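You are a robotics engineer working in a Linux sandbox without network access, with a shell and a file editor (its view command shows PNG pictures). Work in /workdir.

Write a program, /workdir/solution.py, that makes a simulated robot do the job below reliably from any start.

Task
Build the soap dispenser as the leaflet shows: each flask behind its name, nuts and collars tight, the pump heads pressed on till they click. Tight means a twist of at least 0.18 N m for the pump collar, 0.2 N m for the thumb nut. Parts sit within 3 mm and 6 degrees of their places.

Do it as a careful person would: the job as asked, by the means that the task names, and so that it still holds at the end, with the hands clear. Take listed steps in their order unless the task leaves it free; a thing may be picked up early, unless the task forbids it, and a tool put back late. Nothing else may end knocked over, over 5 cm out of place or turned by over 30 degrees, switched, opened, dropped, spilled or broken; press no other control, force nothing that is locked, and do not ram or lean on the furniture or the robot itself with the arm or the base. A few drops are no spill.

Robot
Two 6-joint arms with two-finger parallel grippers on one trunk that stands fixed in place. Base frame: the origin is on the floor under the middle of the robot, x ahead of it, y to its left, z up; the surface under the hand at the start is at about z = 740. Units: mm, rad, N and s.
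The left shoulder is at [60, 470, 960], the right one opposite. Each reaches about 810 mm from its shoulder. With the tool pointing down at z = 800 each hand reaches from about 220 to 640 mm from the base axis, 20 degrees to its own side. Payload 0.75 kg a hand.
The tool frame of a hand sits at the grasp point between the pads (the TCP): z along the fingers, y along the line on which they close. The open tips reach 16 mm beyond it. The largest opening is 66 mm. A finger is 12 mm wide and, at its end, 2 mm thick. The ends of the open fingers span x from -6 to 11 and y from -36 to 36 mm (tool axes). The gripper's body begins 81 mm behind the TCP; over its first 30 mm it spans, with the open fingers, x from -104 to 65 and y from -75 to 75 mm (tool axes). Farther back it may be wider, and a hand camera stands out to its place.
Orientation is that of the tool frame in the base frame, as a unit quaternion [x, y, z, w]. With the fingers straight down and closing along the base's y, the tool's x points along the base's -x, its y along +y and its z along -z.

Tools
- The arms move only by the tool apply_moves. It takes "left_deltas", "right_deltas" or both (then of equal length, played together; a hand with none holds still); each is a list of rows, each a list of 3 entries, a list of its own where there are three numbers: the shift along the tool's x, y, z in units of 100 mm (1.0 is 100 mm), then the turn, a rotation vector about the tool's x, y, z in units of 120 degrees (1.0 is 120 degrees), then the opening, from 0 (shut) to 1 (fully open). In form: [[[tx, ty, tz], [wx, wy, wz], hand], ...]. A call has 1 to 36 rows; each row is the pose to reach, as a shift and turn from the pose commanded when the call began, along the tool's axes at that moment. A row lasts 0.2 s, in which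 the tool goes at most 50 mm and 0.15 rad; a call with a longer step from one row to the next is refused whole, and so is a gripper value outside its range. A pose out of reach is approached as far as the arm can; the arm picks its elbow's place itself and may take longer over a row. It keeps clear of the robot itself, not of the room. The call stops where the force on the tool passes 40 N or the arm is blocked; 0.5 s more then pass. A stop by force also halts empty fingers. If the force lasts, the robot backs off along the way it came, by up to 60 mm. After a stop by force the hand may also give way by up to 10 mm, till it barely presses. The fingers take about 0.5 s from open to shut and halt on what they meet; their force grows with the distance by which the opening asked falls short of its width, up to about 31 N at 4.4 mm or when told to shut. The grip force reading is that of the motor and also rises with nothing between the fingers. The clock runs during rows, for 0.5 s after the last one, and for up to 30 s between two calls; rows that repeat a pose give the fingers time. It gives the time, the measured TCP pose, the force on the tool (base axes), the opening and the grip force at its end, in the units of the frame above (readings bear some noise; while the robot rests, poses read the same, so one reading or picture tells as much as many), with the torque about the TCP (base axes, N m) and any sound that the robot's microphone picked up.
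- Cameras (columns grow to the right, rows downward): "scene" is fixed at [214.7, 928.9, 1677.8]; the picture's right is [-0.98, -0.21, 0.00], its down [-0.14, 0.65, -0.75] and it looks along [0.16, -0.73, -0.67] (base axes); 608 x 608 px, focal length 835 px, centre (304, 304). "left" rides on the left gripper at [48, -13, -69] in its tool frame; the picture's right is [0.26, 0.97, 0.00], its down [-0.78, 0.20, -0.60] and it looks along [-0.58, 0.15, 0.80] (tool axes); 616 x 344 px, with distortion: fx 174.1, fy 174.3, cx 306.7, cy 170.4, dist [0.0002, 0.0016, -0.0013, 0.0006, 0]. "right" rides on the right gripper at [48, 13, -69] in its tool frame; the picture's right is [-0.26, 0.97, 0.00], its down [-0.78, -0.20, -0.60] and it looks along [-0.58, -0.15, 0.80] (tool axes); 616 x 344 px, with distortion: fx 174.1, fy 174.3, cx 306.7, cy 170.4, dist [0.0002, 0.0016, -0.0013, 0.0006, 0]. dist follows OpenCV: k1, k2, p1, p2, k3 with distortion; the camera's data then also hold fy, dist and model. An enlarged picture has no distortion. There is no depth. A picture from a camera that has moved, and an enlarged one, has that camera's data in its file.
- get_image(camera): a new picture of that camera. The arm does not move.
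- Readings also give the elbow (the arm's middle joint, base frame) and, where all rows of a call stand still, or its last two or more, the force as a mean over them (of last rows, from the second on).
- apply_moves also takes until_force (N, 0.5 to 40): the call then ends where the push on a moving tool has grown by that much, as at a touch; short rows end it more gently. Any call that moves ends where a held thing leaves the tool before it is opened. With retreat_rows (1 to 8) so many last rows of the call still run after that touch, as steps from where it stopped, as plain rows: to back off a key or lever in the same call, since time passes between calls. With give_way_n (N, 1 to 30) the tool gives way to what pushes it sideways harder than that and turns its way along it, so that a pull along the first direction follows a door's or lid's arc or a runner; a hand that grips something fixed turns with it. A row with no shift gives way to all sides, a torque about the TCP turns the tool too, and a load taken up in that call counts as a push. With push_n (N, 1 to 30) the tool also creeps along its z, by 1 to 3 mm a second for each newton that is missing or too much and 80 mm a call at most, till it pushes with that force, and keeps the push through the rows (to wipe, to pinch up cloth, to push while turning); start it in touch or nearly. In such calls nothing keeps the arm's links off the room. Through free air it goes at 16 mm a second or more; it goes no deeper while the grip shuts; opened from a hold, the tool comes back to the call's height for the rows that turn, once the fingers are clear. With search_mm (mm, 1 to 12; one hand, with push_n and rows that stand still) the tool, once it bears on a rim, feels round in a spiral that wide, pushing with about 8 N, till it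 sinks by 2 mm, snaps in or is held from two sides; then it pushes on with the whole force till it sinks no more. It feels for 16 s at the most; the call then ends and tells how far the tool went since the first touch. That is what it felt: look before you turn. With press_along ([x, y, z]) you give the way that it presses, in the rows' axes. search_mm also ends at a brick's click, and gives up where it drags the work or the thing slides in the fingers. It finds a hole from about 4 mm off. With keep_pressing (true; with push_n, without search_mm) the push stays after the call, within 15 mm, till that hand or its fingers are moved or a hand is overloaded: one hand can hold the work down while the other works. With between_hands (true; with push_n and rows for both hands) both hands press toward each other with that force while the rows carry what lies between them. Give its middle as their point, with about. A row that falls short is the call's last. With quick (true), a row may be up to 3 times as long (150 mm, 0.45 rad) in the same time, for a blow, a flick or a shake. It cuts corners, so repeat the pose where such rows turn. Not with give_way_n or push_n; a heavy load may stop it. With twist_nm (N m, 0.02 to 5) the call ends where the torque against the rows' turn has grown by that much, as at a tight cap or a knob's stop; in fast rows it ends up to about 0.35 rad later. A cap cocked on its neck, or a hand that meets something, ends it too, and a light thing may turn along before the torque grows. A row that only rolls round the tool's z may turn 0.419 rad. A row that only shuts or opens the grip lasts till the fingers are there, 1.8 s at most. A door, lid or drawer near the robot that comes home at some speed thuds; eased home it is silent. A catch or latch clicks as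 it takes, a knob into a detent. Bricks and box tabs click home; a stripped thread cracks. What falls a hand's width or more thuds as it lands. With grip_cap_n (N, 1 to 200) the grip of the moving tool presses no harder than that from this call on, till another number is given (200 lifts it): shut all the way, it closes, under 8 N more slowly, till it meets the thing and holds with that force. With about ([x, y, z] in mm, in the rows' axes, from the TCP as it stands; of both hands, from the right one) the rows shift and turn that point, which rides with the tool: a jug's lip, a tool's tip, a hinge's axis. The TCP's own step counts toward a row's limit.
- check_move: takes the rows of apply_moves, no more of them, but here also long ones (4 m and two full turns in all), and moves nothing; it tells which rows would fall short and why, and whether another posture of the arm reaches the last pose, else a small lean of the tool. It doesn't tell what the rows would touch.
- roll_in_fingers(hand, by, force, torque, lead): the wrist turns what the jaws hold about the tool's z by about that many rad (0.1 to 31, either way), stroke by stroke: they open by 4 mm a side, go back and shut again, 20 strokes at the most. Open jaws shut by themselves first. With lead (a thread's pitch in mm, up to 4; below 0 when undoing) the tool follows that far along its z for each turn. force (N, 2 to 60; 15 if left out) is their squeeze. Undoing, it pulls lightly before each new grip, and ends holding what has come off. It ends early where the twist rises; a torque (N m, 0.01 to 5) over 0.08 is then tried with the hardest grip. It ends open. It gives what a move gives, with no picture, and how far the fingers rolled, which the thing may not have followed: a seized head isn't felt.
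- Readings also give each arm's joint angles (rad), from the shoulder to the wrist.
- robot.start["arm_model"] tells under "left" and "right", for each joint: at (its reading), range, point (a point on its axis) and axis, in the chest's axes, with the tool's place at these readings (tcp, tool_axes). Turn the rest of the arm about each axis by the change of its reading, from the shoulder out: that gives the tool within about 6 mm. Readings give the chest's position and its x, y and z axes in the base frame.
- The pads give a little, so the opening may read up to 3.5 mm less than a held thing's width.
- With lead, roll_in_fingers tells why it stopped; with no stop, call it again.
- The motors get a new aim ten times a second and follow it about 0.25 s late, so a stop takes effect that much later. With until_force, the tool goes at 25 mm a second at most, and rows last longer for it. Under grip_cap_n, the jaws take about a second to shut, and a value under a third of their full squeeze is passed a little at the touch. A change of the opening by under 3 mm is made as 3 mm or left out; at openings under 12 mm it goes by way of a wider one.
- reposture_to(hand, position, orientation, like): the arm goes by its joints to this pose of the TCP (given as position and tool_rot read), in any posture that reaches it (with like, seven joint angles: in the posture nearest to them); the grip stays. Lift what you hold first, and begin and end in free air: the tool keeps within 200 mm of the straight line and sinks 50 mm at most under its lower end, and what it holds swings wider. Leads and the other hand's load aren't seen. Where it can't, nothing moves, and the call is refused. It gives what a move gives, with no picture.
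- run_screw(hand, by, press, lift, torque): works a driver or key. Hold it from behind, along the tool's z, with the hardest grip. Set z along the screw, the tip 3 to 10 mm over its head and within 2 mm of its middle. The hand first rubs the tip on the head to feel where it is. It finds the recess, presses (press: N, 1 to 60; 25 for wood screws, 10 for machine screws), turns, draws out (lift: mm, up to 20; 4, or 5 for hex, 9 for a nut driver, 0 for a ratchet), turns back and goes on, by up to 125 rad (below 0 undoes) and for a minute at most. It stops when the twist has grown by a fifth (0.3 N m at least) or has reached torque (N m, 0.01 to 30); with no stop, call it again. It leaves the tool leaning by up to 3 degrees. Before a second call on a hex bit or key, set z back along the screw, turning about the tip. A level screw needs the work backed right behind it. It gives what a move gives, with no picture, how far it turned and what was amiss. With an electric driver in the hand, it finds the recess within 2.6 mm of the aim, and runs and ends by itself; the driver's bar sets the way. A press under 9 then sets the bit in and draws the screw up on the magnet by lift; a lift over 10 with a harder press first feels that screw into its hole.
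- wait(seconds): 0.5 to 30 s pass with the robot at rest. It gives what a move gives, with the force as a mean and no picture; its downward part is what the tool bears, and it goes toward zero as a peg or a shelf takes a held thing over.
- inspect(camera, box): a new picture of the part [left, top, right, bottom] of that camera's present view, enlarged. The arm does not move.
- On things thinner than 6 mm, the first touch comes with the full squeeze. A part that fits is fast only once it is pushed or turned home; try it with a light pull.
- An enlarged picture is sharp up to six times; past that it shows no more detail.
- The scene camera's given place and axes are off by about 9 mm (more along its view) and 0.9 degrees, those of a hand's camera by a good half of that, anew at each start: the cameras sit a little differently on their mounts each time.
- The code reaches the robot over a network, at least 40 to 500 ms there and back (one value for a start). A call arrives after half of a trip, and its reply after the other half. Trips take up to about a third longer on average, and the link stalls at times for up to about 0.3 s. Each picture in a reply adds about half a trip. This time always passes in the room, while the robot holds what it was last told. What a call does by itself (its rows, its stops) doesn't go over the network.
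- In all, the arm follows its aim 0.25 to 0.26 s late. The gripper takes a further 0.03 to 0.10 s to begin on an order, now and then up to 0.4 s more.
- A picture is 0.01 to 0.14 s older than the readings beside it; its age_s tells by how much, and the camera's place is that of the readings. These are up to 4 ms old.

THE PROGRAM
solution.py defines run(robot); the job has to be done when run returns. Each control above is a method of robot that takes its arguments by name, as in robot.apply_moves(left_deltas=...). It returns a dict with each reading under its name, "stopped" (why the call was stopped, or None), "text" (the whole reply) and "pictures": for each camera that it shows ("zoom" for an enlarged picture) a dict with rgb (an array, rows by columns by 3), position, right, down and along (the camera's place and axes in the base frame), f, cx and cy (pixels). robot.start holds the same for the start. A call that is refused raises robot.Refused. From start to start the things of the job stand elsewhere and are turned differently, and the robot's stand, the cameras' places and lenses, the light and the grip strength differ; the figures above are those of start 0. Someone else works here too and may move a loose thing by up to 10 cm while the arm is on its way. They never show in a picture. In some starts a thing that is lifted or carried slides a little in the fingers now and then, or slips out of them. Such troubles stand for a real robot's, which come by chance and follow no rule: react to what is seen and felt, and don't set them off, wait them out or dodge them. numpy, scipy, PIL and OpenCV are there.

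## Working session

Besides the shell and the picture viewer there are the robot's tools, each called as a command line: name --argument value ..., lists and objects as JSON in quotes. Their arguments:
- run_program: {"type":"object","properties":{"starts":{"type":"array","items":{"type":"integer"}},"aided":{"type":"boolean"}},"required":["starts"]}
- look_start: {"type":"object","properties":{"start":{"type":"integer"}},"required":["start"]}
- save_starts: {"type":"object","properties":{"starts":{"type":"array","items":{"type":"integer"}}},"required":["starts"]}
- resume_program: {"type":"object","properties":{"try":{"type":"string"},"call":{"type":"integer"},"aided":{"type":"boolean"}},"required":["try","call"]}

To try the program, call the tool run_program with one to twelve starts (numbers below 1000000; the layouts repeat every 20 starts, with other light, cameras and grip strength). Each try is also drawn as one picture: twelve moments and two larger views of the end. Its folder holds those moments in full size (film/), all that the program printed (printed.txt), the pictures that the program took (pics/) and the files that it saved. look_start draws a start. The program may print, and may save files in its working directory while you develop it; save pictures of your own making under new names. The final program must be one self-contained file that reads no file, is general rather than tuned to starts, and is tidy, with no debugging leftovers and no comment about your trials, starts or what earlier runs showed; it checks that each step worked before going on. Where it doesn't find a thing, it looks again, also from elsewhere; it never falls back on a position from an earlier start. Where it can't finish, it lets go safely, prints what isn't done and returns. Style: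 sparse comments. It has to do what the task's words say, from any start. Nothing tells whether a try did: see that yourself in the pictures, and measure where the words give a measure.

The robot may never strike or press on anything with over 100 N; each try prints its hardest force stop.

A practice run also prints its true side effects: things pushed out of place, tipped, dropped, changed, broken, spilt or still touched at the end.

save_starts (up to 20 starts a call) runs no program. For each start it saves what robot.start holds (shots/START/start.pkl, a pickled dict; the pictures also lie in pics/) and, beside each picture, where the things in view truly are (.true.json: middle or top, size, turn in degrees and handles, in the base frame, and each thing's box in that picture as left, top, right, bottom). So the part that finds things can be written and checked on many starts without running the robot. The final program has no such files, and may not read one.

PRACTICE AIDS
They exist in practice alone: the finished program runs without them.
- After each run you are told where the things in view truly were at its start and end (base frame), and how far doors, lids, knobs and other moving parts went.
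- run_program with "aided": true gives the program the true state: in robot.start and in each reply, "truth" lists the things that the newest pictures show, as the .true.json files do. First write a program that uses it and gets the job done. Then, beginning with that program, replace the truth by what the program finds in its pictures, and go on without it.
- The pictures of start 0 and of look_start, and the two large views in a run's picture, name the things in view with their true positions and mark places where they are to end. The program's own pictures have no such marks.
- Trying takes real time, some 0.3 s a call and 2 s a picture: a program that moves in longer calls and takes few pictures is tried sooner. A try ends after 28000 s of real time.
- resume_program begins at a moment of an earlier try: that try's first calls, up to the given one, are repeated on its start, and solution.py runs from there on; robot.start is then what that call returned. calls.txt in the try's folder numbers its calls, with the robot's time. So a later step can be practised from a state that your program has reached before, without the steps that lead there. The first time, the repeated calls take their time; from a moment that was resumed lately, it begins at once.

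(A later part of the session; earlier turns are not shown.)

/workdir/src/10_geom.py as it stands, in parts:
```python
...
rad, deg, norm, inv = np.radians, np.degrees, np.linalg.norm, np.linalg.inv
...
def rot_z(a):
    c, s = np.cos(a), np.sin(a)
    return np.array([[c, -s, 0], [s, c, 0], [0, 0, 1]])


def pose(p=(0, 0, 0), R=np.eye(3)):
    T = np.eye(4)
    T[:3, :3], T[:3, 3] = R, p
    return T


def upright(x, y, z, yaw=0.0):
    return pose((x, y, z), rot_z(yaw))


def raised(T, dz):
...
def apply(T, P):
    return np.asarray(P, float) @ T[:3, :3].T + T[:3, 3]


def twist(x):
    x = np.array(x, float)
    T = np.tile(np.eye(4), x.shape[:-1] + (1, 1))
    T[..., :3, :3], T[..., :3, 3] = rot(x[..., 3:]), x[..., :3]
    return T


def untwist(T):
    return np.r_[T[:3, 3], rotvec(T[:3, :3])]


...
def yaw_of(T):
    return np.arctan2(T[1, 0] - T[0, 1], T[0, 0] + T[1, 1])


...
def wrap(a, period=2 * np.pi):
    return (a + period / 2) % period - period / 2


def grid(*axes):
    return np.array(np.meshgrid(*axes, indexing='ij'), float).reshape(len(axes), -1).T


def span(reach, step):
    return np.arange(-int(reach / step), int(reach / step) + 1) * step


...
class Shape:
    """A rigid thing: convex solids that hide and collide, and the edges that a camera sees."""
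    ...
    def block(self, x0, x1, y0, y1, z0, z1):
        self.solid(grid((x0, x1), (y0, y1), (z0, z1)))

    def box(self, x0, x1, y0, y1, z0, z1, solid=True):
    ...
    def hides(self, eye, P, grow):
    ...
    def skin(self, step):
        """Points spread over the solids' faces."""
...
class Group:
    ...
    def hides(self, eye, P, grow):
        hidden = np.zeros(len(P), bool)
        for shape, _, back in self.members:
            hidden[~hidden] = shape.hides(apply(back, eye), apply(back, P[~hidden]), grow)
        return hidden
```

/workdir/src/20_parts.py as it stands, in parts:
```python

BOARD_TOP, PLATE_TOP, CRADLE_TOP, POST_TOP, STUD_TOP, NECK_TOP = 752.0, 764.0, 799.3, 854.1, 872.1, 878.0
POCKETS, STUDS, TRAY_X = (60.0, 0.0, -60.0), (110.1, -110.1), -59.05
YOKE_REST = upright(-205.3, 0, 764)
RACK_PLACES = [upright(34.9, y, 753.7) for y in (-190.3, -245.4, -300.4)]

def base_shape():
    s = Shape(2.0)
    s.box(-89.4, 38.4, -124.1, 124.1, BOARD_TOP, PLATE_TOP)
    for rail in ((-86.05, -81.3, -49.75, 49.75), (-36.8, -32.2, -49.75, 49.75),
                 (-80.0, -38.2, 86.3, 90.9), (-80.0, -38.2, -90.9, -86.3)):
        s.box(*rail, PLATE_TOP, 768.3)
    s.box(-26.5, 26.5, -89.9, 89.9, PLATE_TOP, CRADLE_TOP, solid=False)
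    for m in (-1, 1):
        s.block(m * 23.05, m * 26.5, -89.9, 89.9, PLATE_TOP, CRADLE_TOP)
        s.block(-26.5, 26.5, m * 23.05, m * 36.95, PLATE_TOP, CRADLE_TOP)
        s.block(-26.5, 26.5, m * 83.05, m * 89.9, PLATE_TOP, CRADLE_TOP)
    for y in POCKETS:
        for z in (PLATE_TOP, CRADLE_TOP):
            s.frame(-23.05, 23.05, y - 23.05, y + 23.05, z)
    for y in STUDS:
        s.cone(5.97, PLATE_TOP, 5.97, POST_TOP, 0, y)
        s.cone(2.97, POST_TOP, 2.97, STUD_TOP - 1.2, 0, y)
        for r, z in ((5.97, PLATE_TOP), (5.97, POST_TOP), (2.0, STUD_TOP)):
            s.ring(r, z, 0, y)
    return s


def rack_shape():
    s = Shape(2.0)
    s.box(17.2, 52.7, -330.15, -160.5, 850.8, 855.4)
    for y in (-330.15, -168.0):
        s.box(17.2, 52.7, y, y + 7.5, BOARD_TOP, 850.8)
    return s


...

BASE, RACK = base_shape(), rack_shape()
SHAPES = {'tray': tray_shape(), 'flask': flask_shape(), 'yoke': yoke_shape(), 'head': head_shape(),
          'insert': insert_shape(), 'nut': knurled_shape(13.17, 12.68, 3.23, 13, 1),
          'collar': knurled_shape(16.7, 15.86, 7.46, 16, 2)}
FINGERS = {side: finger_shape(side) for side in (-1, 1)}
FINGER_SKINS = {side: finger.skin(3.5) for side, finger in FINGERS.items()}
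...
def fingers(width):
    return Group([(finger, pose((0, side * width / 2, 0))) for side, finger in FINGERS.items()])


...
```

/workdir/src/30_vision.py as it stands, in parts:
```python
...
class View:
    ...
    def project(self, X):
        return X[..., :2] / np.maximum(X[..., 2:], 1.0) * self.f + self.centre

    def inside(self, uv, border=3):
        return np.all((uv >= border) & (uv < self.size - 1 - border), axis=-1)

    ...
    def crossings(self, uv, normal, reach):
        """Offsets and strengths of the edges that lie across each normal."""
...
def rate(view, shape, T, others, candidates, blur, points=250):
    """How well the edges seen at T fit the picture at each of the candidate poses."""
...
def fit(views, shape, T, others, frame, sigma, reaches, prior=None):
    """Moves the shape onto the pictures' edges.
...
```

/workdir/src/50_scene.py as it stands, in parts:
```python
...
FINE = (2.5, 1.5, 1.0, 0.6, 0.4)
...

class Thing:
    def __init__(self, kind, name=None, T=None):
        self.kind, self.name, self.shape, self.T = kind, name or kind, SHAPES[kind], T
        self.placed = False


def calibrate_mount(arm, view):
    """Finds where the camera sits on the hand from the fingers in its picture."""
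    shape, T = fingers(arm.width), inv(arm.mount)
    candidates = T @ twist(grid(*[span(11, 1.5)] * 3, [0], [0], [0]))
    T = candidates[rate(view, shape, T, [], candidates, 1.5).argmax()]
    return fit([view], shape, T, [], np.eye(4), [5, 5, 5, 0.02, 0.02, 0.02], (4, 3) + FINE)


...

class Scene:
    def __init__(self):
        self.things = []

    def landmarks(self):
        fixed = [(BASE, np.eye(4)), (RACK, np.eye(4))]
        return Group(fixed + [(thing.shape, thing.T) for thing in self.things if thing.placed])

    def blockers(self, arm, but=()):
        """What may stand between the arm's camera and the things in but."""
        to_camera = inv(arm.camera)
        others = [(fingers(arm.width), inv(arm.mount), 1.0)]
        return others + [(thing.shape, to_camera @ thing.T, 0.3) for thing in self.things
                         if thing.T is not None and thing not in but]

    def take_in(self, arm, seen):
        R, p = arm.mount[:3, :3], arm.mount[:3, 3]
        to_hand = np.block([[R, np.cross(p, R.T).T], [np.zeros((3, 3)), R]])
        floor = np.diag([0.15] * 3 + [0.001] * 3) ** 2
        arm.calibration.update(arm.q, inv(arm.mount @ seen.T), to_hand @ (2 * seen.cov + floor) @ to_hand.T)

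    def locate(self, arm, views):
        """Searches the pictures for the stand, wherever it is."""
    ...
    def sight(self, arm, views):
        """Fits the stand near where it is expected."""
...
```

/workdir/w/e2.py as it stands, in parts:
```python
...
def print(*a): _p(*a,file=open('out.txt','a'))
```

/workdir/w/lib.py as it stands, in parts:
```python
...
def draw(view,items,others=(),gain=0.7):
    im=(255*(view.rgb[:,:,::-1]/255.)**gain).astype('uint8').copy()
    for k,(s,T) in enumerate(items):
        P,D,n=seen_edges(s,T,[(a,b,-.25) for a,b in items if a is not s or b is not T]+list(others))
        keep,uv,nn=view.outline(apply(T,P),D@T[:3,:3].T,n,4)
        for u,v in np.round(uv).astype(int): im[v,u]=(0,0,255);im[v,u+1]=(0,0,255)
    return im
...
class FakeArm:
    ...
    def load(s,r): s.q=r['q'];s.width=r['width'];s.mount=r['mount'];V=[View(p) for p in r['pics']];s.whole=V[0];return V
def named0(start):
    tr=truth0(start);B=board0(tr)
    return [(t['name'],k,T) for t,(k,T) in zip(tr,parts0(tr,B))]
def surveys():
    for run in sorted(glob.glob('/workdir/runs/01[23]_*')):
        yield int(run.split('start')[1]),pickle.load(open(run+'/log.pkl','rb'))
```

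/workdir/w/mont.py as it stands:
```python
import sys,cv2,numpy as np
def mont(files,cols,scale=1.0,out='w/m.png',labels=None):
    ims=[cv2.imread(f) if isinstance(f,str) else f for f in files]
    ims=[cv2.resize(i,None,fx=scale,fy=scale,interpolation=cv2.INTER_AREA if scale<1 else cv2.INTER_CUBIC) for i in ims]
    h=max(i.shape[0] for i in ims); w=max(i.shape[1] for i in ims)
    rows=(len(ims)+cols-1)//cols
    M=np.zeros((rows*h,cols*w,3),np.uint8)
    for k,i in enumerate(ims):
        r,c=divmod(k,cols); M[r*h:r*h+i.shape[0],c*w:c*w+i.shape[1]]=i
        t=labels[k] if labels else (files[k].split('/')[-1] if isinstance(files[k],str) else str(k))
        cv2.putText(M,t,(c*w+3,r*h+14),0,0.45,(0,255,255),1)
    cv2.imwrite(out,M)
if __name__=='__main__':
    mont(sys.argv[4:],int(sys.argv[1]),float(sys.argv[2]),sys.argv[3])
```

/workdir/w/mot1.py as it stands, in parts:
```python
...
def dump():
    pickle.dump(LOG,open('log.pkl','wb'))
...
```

View /workdir/w/m.png

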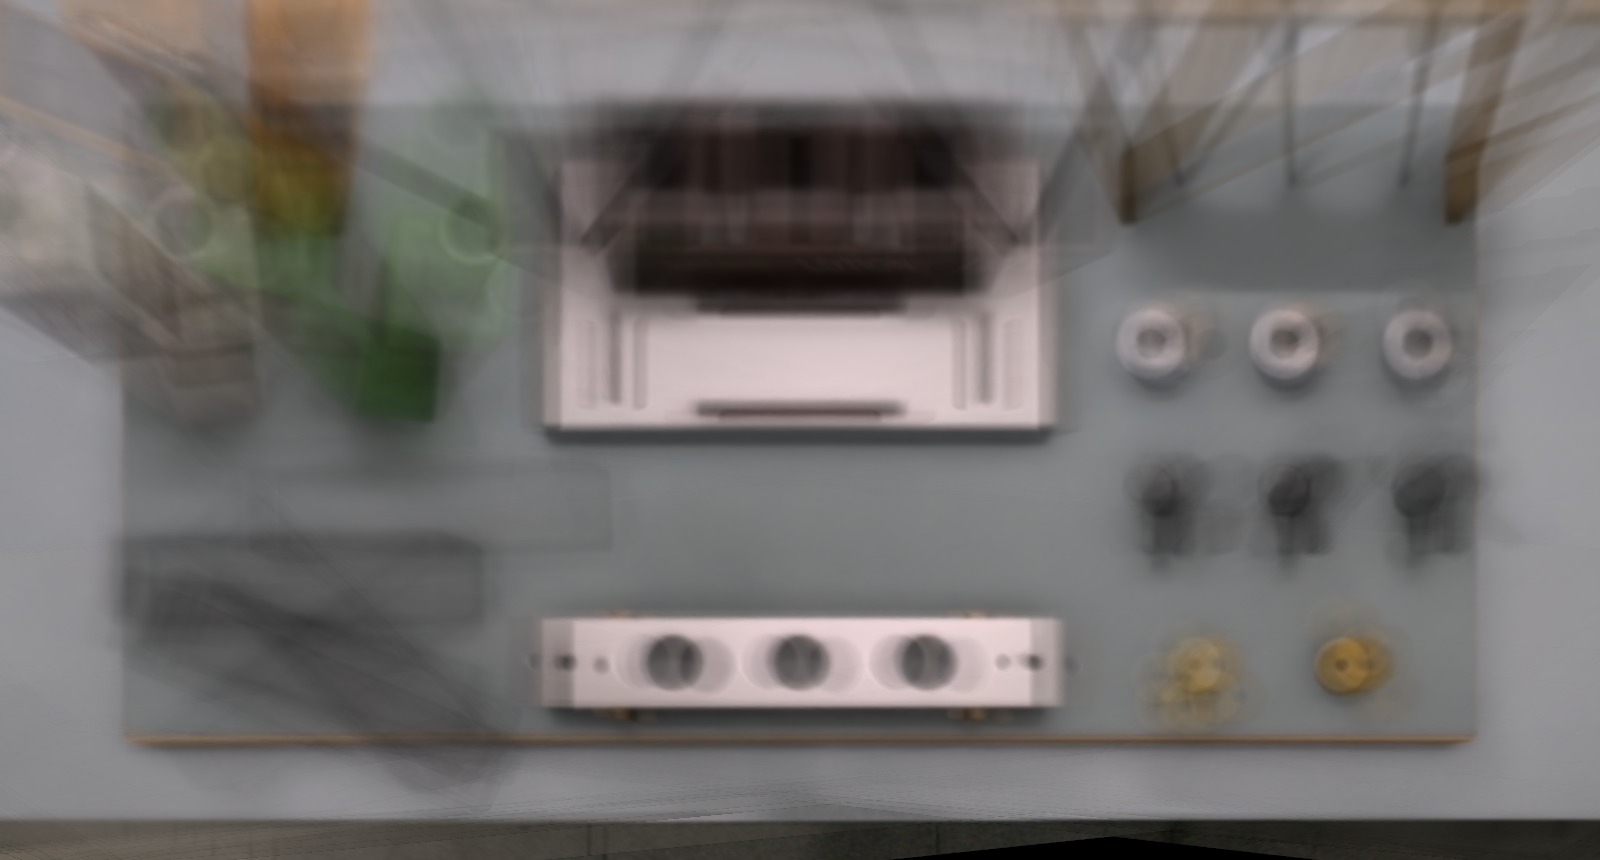

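```bash
cd /workdir && python3 - <<'E'
s=open('src/20_parts.py').read()
s=s.replace("BOARD_TOP, PLATE_TOP, CRADLE_TOP, POST_TOP, STUD_TOP, NECK_TOP = 752.0, 764.0, 799.3, 854.1, 872.1, 878.0\n",
"TABLE_TOP, BOARD_TOP, PLATE_TOP, CRADLE_TOP = 740.0, 752.0, 764.0, 799.3\nPOST_TOP, STUD_TOP, NECK_TOP = 854.1, 872.1, 878.0\n")
s=s.replace('''def base_shape():''','''def floor_at(x, y):
    return np.where((x > -240.4) & (x < 77.9) & (np.abs(y) < 338.8), BOARD_TOP, TABLE_TOP)


def base_shape():''')
open('src/20_parts.py','w').write(s)
s=open('src/10_geom.py').read()
s=s.replace('''def upright(x, y, z, yaw=0.0):
    return pose((x, y, z), rot_z(yaw))
''','''def upright(x, y, z, yaw=0.0):
    x, y, z, yaw = np.broadcast_arrays(x, y, z, yaw)
    return twist(np.stack([x, y, z, 0 * yaw, 0 * yaw, yaw], -1))
''')
s=s.replace('''    return np.asarray(P, float) @ T[:3, :3].T + T[:3, 3]
''','''    if T.ndim > 2:
        return P @ T[:, :3, :3].transpose(0, 2, 1) + T[:, None, :3, 3]
    return np.asarray(P, float) @ T[:3, :3].T + T[:3, 3]
''')
open('src/10_geom.py','w').write(s)
s=open('src/50_scene.py').read()
old=s[s.index("class Thing:"):s.index("def calibrate_mount")]
new='''# Ranges of lightness, red over green and green over blue, as logarithms relative to the board.
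TONES = {'shampoo flask': ((-1.6, -0.7, 0.25), (0.4, -0.15, 1.3)),
         'body wash flask': ((-1.6, 0.33, 0.35), (0.4, 0.9, 1.5)),
         'lotion flask': ((-0.45, 0.02, -0.03), (1.2, 0.2, 0.18)),
         'nut': ((-1.0, 0.1, 0.3), (1.2, 0.45, 1.3)),
         'tray': ((-2.0, -0.03, -0.12), (-0.2, 0.2, 0.1)),
         'head': ((-2.0, -0.06, -0.12), (-0.12, 0.2, 0.1)),
         'yoke': ((-0.4, -0.02, -0.12), (1.5, 0.2, 0.1)),
         'collar': ((-1.0, -0.08, -0.15), (1.5, 0.18, 0.14)),
         'insert': ((-0.6, -0.05, -0.08), (1.5, 0.22, 0.2))}
PERIODS = {'tray': np.pi, 'yoke': np.pi, 'flask': np.pi / 2, 'head': 2 * np.pi}


class Thing:
    def __init__(self, kind, name=None, T=None):
        self.kind, self.name, self.T, self.placed = kind, name or kind, T, False
        self.shape, self.period = SHAPES[kind], PERIODS.get(kind)
        self.skin = self.shape.skin(3.0)
        self.middle = np.array([0, 0, self.skin[:, 2].mean()])
        self.radius = norm(self.skin[:, :2], axis=1).max()
        core = self.middle + 0.7 * (self.skin - self.middle)
        self.core = np.random.default_rng(0).choice(core, 40, replace=False)

    def likeness(self, tones, view, candidates):
        """The share of the thing's outline that has its colour, at each pose in the camera's frame."""
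        low, high = TONES[self.name]
        like = np.all((tones > low) & (tones < high), axis=2)
        uv = view.project(apply(candidates, self.core))
        ok = view.inside(uv, 0)
        u, v = np.moveaxis(np.where(ok[..., None], uv + 0.5, 0).astype(int), 2, 0)
        return (like[v, u] & ok).mean(1)


'''
s=s.replace(old,new)
s+='''
    def visible(self, arm, view, points):
        X = apply(inv(arm.camera), points)
        shown = view.inside(view.project(X)) & (X[:, 2] > 30)
        shown[shown] = ~fingers(arm.width).hides(arm.mount[:3, 3], apply(arm.mount, X[shown]), 1.0)
        return shown

    def tones(self, arm, view):
        board = grid(np.arange(-235, 70, 10), span(330, 10), [BOARD_TOP])
        uv = view.project(apply(inv(arm.camera), board[self.visible(arm, view, board)])).astype(int)
        level = np.log(view.tone - 37)
        level -= np.median(level[uv[:, 1], uv[:, 0]] if len(uv) > 20 else level.reshape(-1, 3), axis=0)
        return np.dstack([level.mean(2), level[..., 0] - level[..., 1], level[..., 1] - level[..., 2]])

    def match(self, arm, views, thing, T, reaches, height=1.5):
        """Fits a thing that rests near T; the fit's pose is in the board's frame."""
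        C = inv(arm.camera) @ T
        frame = inv(arm.camera) @ pose(T[:3, 3])
        seen = fit(views, thing.shape, C, self.blockers(arm, [thing]), frame,
                   [8, 8, height, 0.004, 0.004, 0.3 if thing.period else 0.001], reaches)
        seen.T = arm.camera @ seen.T
        return seen

    def search(self, arm, views, thing):
        """The best match for the thing at any free place that the first view shows."""
        view, to_camera, tones = views[0], inv(arm.camera), self.tones(arm, views[0])
        step = 3.0 if thing.radius < 20 else 4.0
        spots = grid(np.arange(-280, 120, step), span(420, step))
        spots = np.c_[spots, floor_at(*spots.T)]
        spots = spots[self.visible(arm, view, spots + thing.middle)]
        spots = spots[Relief(self.solids([thing])).height(spots, 3) < BOARD_TOP]
        yaws = np.arange(0, thing.period, 7 / thing.radius) if thing.period else [0.0]
        found = []
        for yaw in yaws:
            poses = upright(*spots.T, yaw)
            like = thing.likeness(tones, view, to_camera @ poses)
            poses, like = poses[like > 0.45], like[like > 0.45]
            cells = np.unique(np.round(poses[:, :2, 3] / 90), axis=0, return_inverse=True)[1].ravel()
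            for cell in np.unique(cells):
                C = to_camera @ poses[cells == cell]
                score = rate(view, thing.shape, C[len(C) // 2], [], C, 1.3, 90) + 0.1 * like[cells == cell]
                found += [(score[k], poses[cells == cell][k]) for k in np.argsort(-score)[:12]]
        tried, best = [], None
        for _, T in sorted(found, key=lambda entry: -entry[0]):
            if all(norm(apply(T, thing.skin[::40]) - apply(other, thing.skin[::40]), axis=1).max() > 12 for other in tried):
                tried.append(T)
                seen = self.match(arm, views, thing, T, FINE)
                seen.like = thing.likeness(tones, view, to_camera @ seen.T[None])[0]
                seen.merit = seen.share * seen.count / (seen.count + 12) + 0.2 * seen.like
                if best is None or seen.merit > best.merit:
                    best = seen
                if len(tried) == 6:
                    break
        return best

    def solids(self, but=()):
        """The skins of all that stands on the board."""
        return [FIXED_SKIN] + [apply(thing.T, thing.skin) for thing in self.things if thing.T is not None and thing not in but]
'''
s=s.replace('''class Scene:''','''class Relief:
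    """The height of what stands at each place, widened by several margins."""
    CELL, CORNER, SIZE = 1.5, np.array([-420.0, -540.0]), (440, 720)

    def __init__(self, skins):
        points = np.vstack(skins)
        tops = np.zeros(self.SIZE, np.float32)
        np.maximum.at(tops, self.cells(points), points[:, 2])
        self.tops = {0: cv2.morphologyEx(tops, cv2.MORPH_CLOSE, np.ones((5, 5), np.uint8))}

    def cells(self, points):
        index = np.round((points[..., :2] - self.CORNER) / self.CELL).astype(int)
        return tuple(index[..., k].clip(0, self.SIZE[k] - 1) for k in (0, 1))

    def height(self, points, margin):
        if margin not in self.tops:
            size = 2 * round(margin / self.CELL) + 1
            self.tops[margin] = cv2.dilate(self.tops[0], cv2.getStructuringElement(cv2.MORPH_ELLIPSE, (size, size)))
        return self.tops[margin][self.cells(points)]


class Scene:''')
open('src/50_scene.py','w').write(s)
s=open('src/20_parts.py').read()
s=s.replace("FINGERS = {side","LEAFLET_SKIN = grid(np.arange(125, 240, 3), span(300, 3), [1010])\nFIXED_SKIN = np.vstack([BASE.skin(3.0), RACK.skin(3.0), LEAFLET_SKIN])\nFINGERS = {side")
open('src/20_parts.py','w').write(s)
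E
cat > w/t9.py <<'E'
exec(open('/workdir/w/lib.py').read())
from collections import defaultdict
ST=defaultdict(list)
for st,L in surveys():
    N=named0(st);S=Scene()
    S.things=[Thing('yoke',T=YOKE_REST)]+[Thing('insert',T=T) for T in RACK_PLACES]
    for k,todo in ((4,[('tray',None),('flask','shampoo flask'),('flask','lotion flask'),('flask','body wash flask')]),(10,[('nut',None)]*3+[('head',None)]*4+[('collar',None)]*4)):
        r=L[k];A=FakeArm(r['side']);V=A.load(r);A.calibration.hand=lambda q:r['cam']@inv(r['mount'])
        for kind,name in todo:
            th=Thing(kind,name);t=time.time();f=S.search(A,V,th);t=time.time()-t
            if f is None: ST[th.name,'none'].append([0]*7);continue
            n,_,T=min([a for a in N if a[1]==kind and (name is None or a[0]==name)],key=lambda a:norm(a[2][:3,3]-f.T[:3,3]))
            e=norm((f.T-T)[:2,3]);y=abs(deg(wrap(yaw_of(f.T)-yaw_of(T),th.period))) if th.period else 0
            ok=e<6 and y<10
            ST[th.name,ok].append([f.merit,f.share,f.count,f.like,e,y,t])
            if ok: th.T=f.T;S.things.append(th)
for n,a in sorted(ST.items(),key=str):
    a=np.array(a);print(n,len(a),'min',a.min(0),'max',a.max(0))
E
time python3 w/t9.py
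```

```text
('body wash flask', np.False_) 2 min [ 0.79  0.78 59.    0.68  8.87  1.33  0.29] max [ 0.81  0.79 63.    0.8  18.38  4.9   0.3 ]
('body wash flask', np.True_) 6 min [ 0.77  0.78 53.    0.62  1.57  0.17  0.3 ] max [ 0.85  0.84 67.    0.72  3.87  3.48  0.32]
('collar', True) 20 min [ 0.67  0.7  25.    0.85  0.48  0.    0.25] max [ 0.86  0.96 41.    1.    3.11  0.    0.31]
('collar', np.False_) 12 min [ 0.46  0.5  11.    0.82 12.4   0.    0.24] max [  0.69   0.81  23.     1.   416.11   0.     0.29]
('head', np.False_) 8 min [ 0.43  0.46 13.    0.4  17.09  7.35  1.36] max [  0.63   0.59  36.     1.   338.57 173.76   1.89]
('head', np.True_) 24 min [ 0.87  0.82 54.    0.8   0.51  0.3   1.4 ] max [ 1.01  0.96 70.    1.    2.81  2.75  1.85]
('lotion flask', np.False_) 1 min [ 0.85  0.84 81.    0.6   7.96  0.73  0.43] max [ 0.85  0.84 81.    0.6   7.96  0.73  0.43]
('lotion flask', np.True_) 7 min [ 0.63  0.61 58.    0.62  1.1   0.03  0.4 ] max [ 0.83  0.83 83.    0.65  4.51  2.79  0.49]
('nut', 'none') 10 min [0 0 0 0 0 0 0] max [0 0 0 0 0 0 0]
('nut', True) 14 min [ 0.71  0.7  42.    0.65  0.34  0.    0.08] max [ 0.81  0.77 54.    1.    2.16  0.    0.18]
('shampoo flask', np.True_) 8 min [ 0.81  0.78 75.    0.62  0.7   0.09  0.3 ] max [  0.95   0.93 107.     0.7    5.93   1.32   0.35]
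('tray', np.False_) 2 min [  0.73   0.58 154.     0.55   8.87   0.16   1.83] max [  0.93   0.87 204.     0.97  14.93   0.54   2.09]
('tray', np.True_) 6 min [  1.03   0.89 159.     0.8    1.48   0.04   1.87] max [  1.16   1.   278.     1.     5.28   0.49   2.15]
real	1m30.066s
user	1m35.227s
sys	0m0.483s
```

```bash
cd /workdir && cat > w/t9.py <<'E'
exec(open('/workdir/w/lib.py').read())
ims=[]
for st,L in surveys():
    N=named0(st)
    for k in (4,10):
        r=L[k];A=FakeArm(r['side']);V=A.load(r)
        ims.append(draw(V[1],[(SHAPES[kd],inv(r['cam'])@T) for n,kd,T in N]+[(BASE,inv(r['cam']))],[(fingers(66),inv(r['mount']),1)]))
mont(ims,3)
E
time python3 w/t9.py
```

```text
real	0m1.922s
user	0m1.992s
sys	0m0.101s
```

View /workdir/w/m.png

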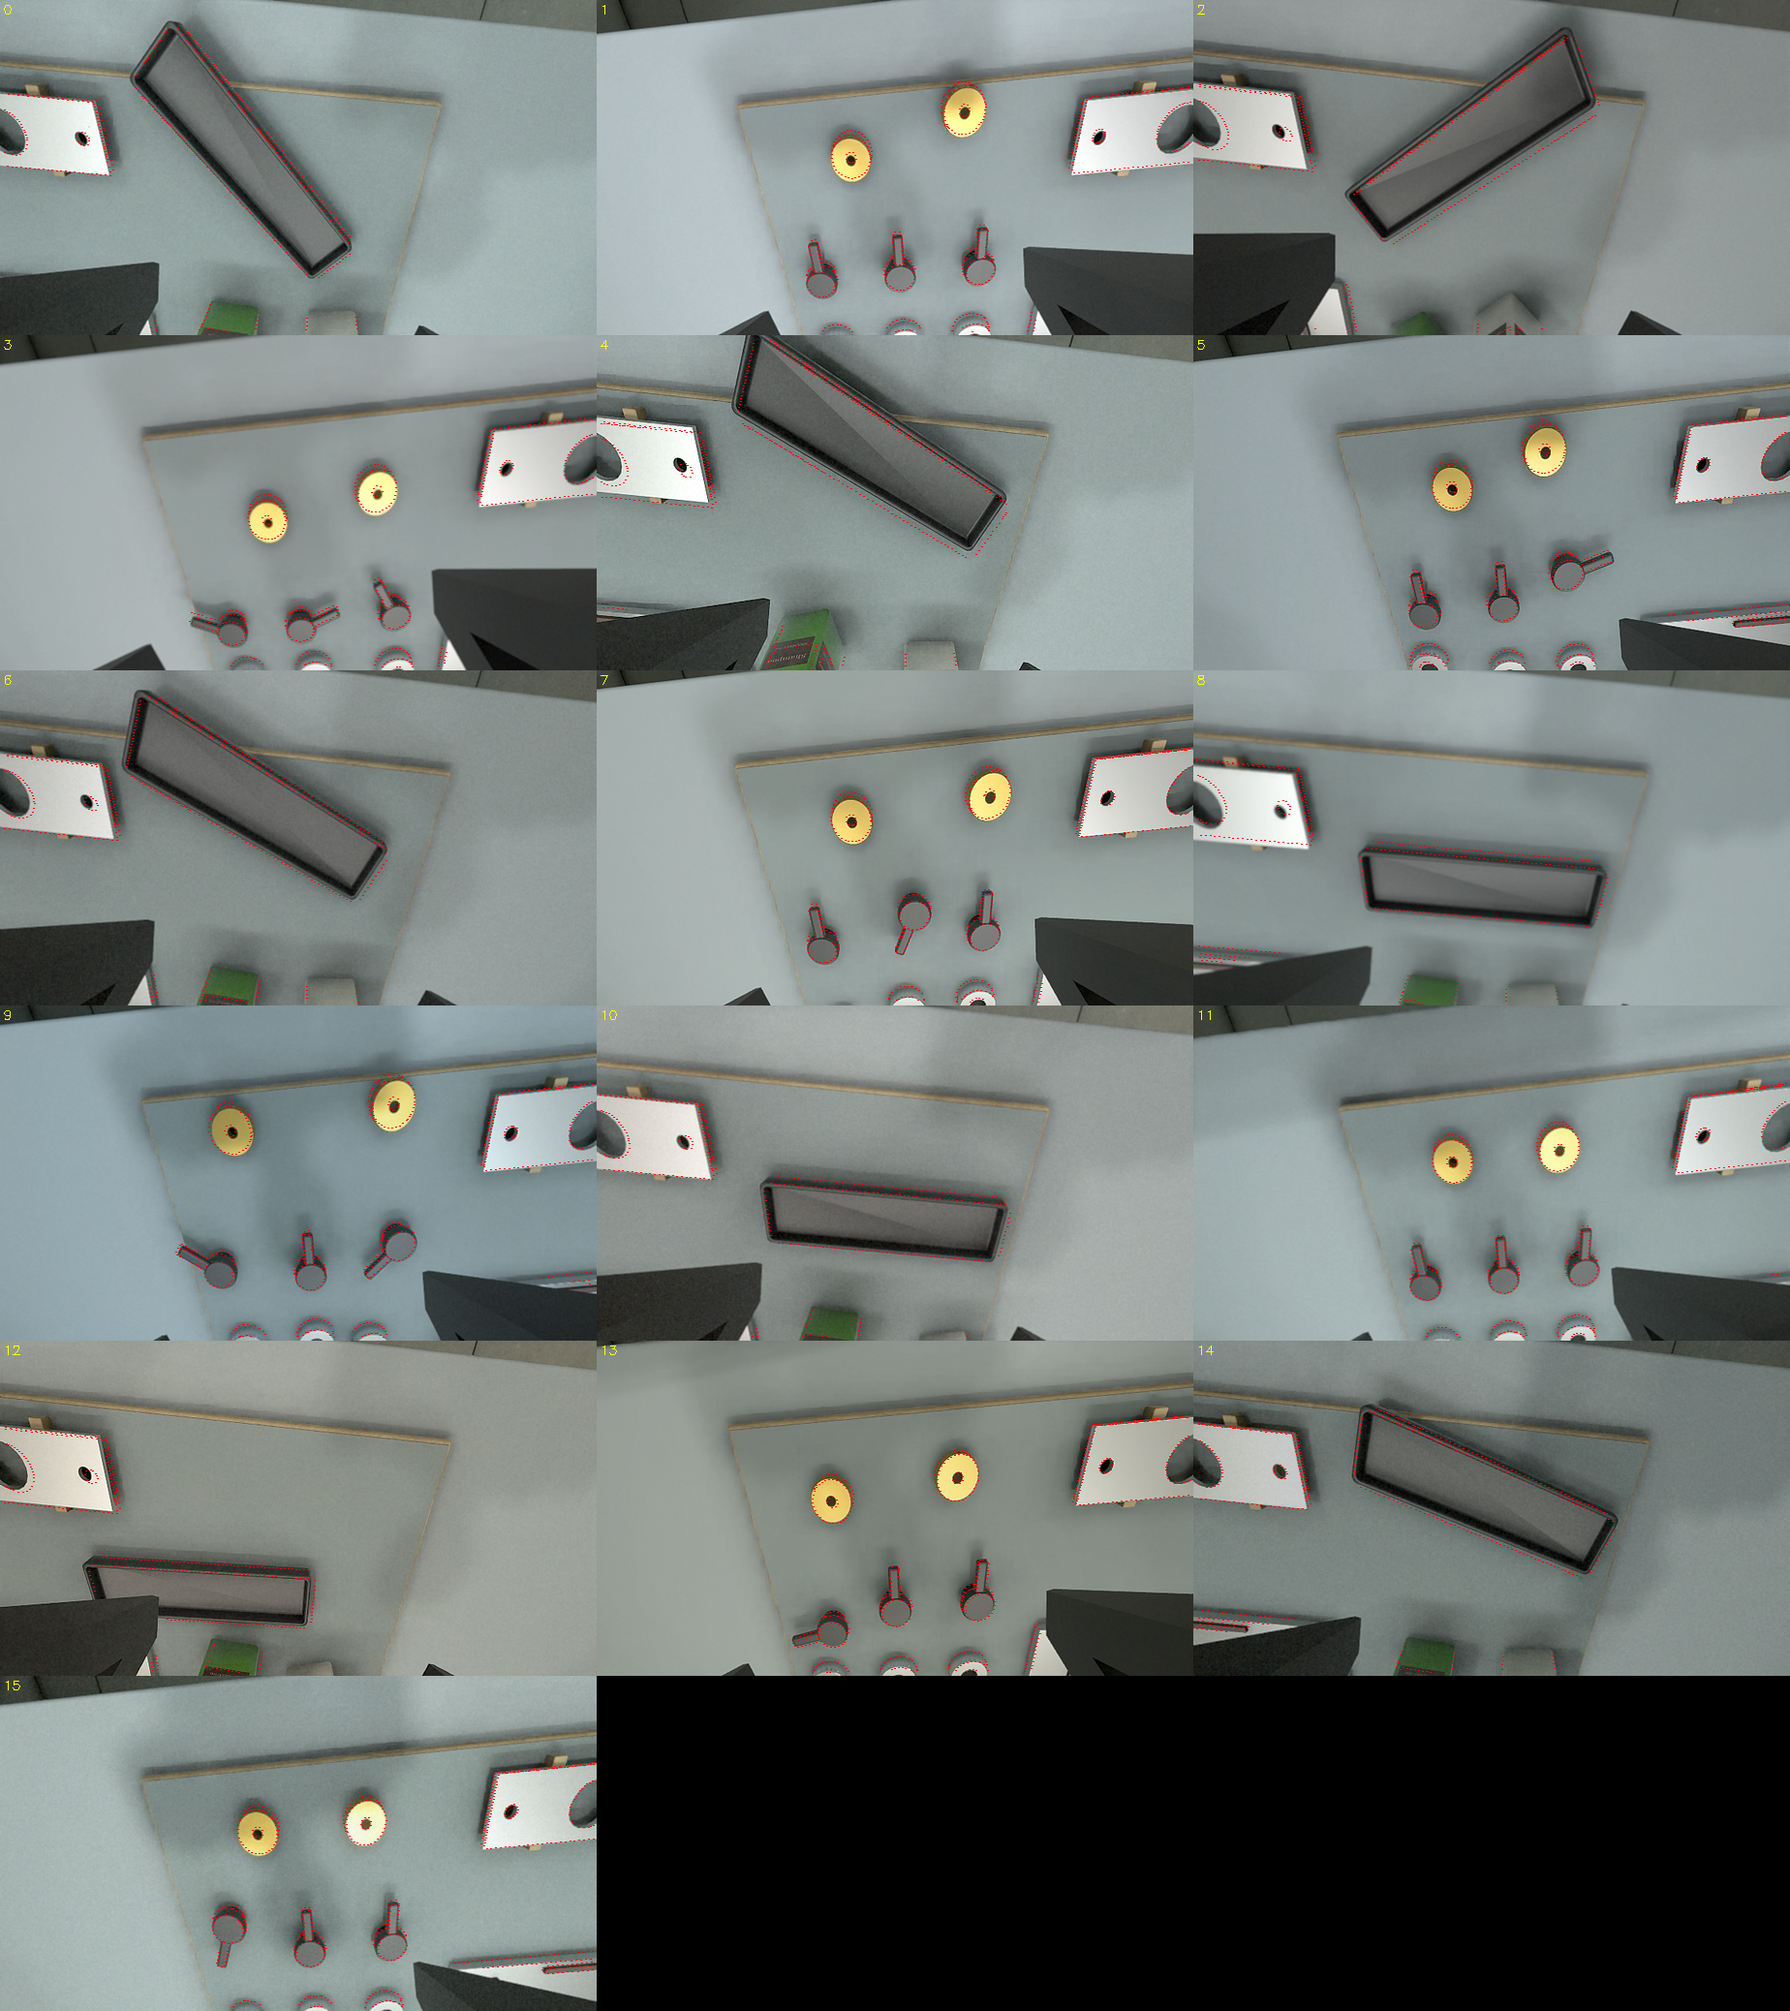

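```bash
cd /workdir && python3 - <<'E'
s=open('src/20_parts.py').read()
s=s.replace('''def floor_at(x, y):
    return np.where((x > -240.4) & (x < 77.9) & (np.abs(y) < 338.8), BOARD_TOP, TABLE_TOP)
''','''def floor_at(x, y):
    return np.where((x > BOARD_NEAR) & (x < BOARD_FAR) & (np.abs(y) < BOARD_SIDE), BOARD_TOP, TABLE_TOP)


def board_shape():
    s = Shape(4.0)
    s.box(BOARD_NEAR, BOARD_FAR, -BOARD_SIDE, BOARD_SIDE, TABLE_TOP, BOARD_TOP)
    for y in (-85, 85):
        s.block(-229, -181.5, y - 5, y + 5, BOARD_TOP, PLATE_TOP)
    return s
''')
s=s.replace("POCKETS, STUDS,","BOARD_NEAR, BOARD_FAR, BOARD_SIDE = -240.3, 77.8, 338.8\nPOCKETS, STUDS,")
s=s.replace("BASE, RACK = base_shape(), rack_shape()","BOARD, BASE, RACK = board_shape(), base_shape(), rack_shape()")
s=s.replace("FIXED_SKIN = np.vstack([BASE.skin(3.0), RACK.skin(3.0), LEAFLET_SKIN])","FIXED_SKIN = np.vstack([BASE.skin(3.0), RACK.skin(3.0), BLOCKS.skin(3.0), LEAFLET_SKIN])")
s=s.replace('''    for y in (-85, 85):
        s.block(-229, -181.5, y - 5, y + 5, BOARD_TOP, PLATE_TOP)
    return s
''','''    return s


def blocks_shape():
    s = Shape(2.0)
    for y in (-85, 85):
        s.block(-229, -181.5, y - 5, y + 5, BOARD_TOP, PLATE_TOP)
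    return s
''').replace("BOARD, BASE, RACK = board_shape(), base_shape(), rack_shape()","BOARD, BLOCKS, BASE, RACK = board_shape(), blocks_shape(), base_shape(), rack_shape()")
open('src/20_parts.py','w').write(s)
s=open('src/50_scene.py').read()
s=s.replace("fixed = [(BASE, np.eye(4)), (RACK, np.eye(4))]","fixed = [(shape, np.eye(4)) for shape in (BASE, RACK, BOARD)]")
open('src/50_scene.py','w').write(s)
E
cat > w/t5.py <<'E'
exec(open('/workdir/w/lib.py').read())
from collections import defaultdict
RES=defaultdict(list)
for st,L in surveys():
  S=Scene();AR={s:FakeArm(s) for s in('left','right')};out=[]
  N=named0(st)
  for k,r in enumerate(L):
    A=AR[r['side']];V=A.load(r);t=time.time()
    f=S.locate(A,V) if r['tag']=='locate' else S.sight(A,V)
    e=untwist(f.T@A.camera);out.append('%.2f/%d/%.1f'%(f.share,f.count,norm(e[:3])))
    if f.share>.65 and f.count>100: S.take_in(A,f)
    r['cam']=A.camera
    # residuals of single lines
    for nm,a,b,d in (('near',(-240.3,-330,752),(-240.3,330,752),0),('nearlow',(-240.3,-330,740),(-240.3,330,740),0),('far',(77.8,-330,752),(77.8,330,752),0),('L',(-230,338.8,752),(70,338.8,752),1),('R',(-230,-338.8,752),(70,-338.8,752),1)):
        P=np.linspace(a,b,60);v=V[1];ok=S.visible(A,v,P)
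        if ok.sum()<8 or k%6<1: continue
        P=P[ok];uv=v.project(apply(f.T,P));al=v.project(apply(f.T,P+np.eye(3)[1-d]))-uv;al/=norm(al,axis=1)[:,None];n=np.c_[-al[:,1],al[:,0]]
        g=((v.project(apply(f.T,P+np.eye(3)[d]))-uv)*n).sum(1);off,stg=v.crossings(uv,n,3);j=stg.argmax(1);m=stg.max(1)>0
        if m.sum()>5: RES[nm].append(np.median((off[np.arange(len(j)),j]/g)[m]))
  print(st,' '.join(out))
  pickle.dump(L,open(glob.glob(f'runs/01[23]_start{st}')[0]+'/log.pkl','wb'))
for k,a in RES.items(): print(k,len(a),np.percentile(a,[10,50,90]))
E
time python3 w/t5.py; python3 w/t9.py
```

```text
21 0.84/1029/79.5 0.93/1514/3.9 0.85/1542/2.0 0.69/635/6.8 0.74/319/9.2 0.85/966/2.3 0.84/1010/78.9 0.92/1667/1.6 0.87/1488/0.8 0.77/757/1.0 0.81/426/3.0 0.86/1162/2.6
23 0.89/1196/62.9 0.93/1560/5.4 0.88/1482/0.7 0.83/792/1.8 0.69/308/5.1 0.86/842/2.2 0.81/1015/53.2 0.91/1656/3.1 0.85/1420/2.0 0.73/693/1.0 0.76/402/2.9 0.80/988/2.3
27 0.80/907/50.6 0.97/1579/1.1 0.90/1648/1.4 0.75/690/3.3 0.69/305/2.2 0.86/1044/3.6 0.81/1012/53.5 0.92/1654/2.6 0.86/1567/1.8 0.75/732/1.0 0.73/485/0.9 0.88/1283/3.1
29 0.78/843/62.6 0.94/1569/1.1 0.87/1564/1.5 0.73/686/1.0 0.77/316/9.3 0.84/976/2.7 0.84/1010/54.3 0.94/1698/3.3 0.89/1527/1.6 0.77/718/0.6 0.85/441/5.7 0.89/1265/4.1
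31 0.73/755/44.1 0.93/1522/2.7 0.80/1487/1.1 0.64/566/9.7 0.77/380/8.8 0.80/957/2.8 0.88/1178/28.3 0.93/1647/3.5 0.87/1556/1.7 0.73/667/1.7 0.81/471/6.0 0.85/1197/4.2
32 0.89/948/69.9 0.94/1555/2.2 0.81/1450/1.8 0.64/581/8.8 0.70/296/10.8 0.83/984/2.0 0.88/1314/76.0 0.93/1673/5.5 0.86/1519/2.4 0.75/681/1.3 0.79/432/15.6 0.81/1143/4.2
38 0.91/1040/44.3 0.96/1586/0.6 0.90/1602/0.7 0.82/764/1.5 0.85/358/10.1 0.89/1022/3.1 0.92/1346/30.0 0.94/1687/1.1 0.89/1522/1.5 0.82/738/2.1 0.82/459/11.5 0.86/1220/3.8
39 0.81/987/90.5 0.96/1582/2.1 0.87/1621/0.8 0.77/727/1.4 0.78/409/7.6 0.87/1081/3.8 0.78/934/90.1 0.93/1631/3.2 0.87/1600/1.3 0.74/763/4.3 0.75/494/3.4 0.85/1232/3.2
far 48 [-0.28 -0.14  1.48]
R 20 [-1.17 -0.71  1.8 ]
near 32 [-0.41 -0.12  0.03]
nearlow 32 [-0.16  0.41  0.94]
L 21 [-0.51  0.08  0.72]
real	0m35.714s
user	0m35.565s
sys	0m0.261s
```

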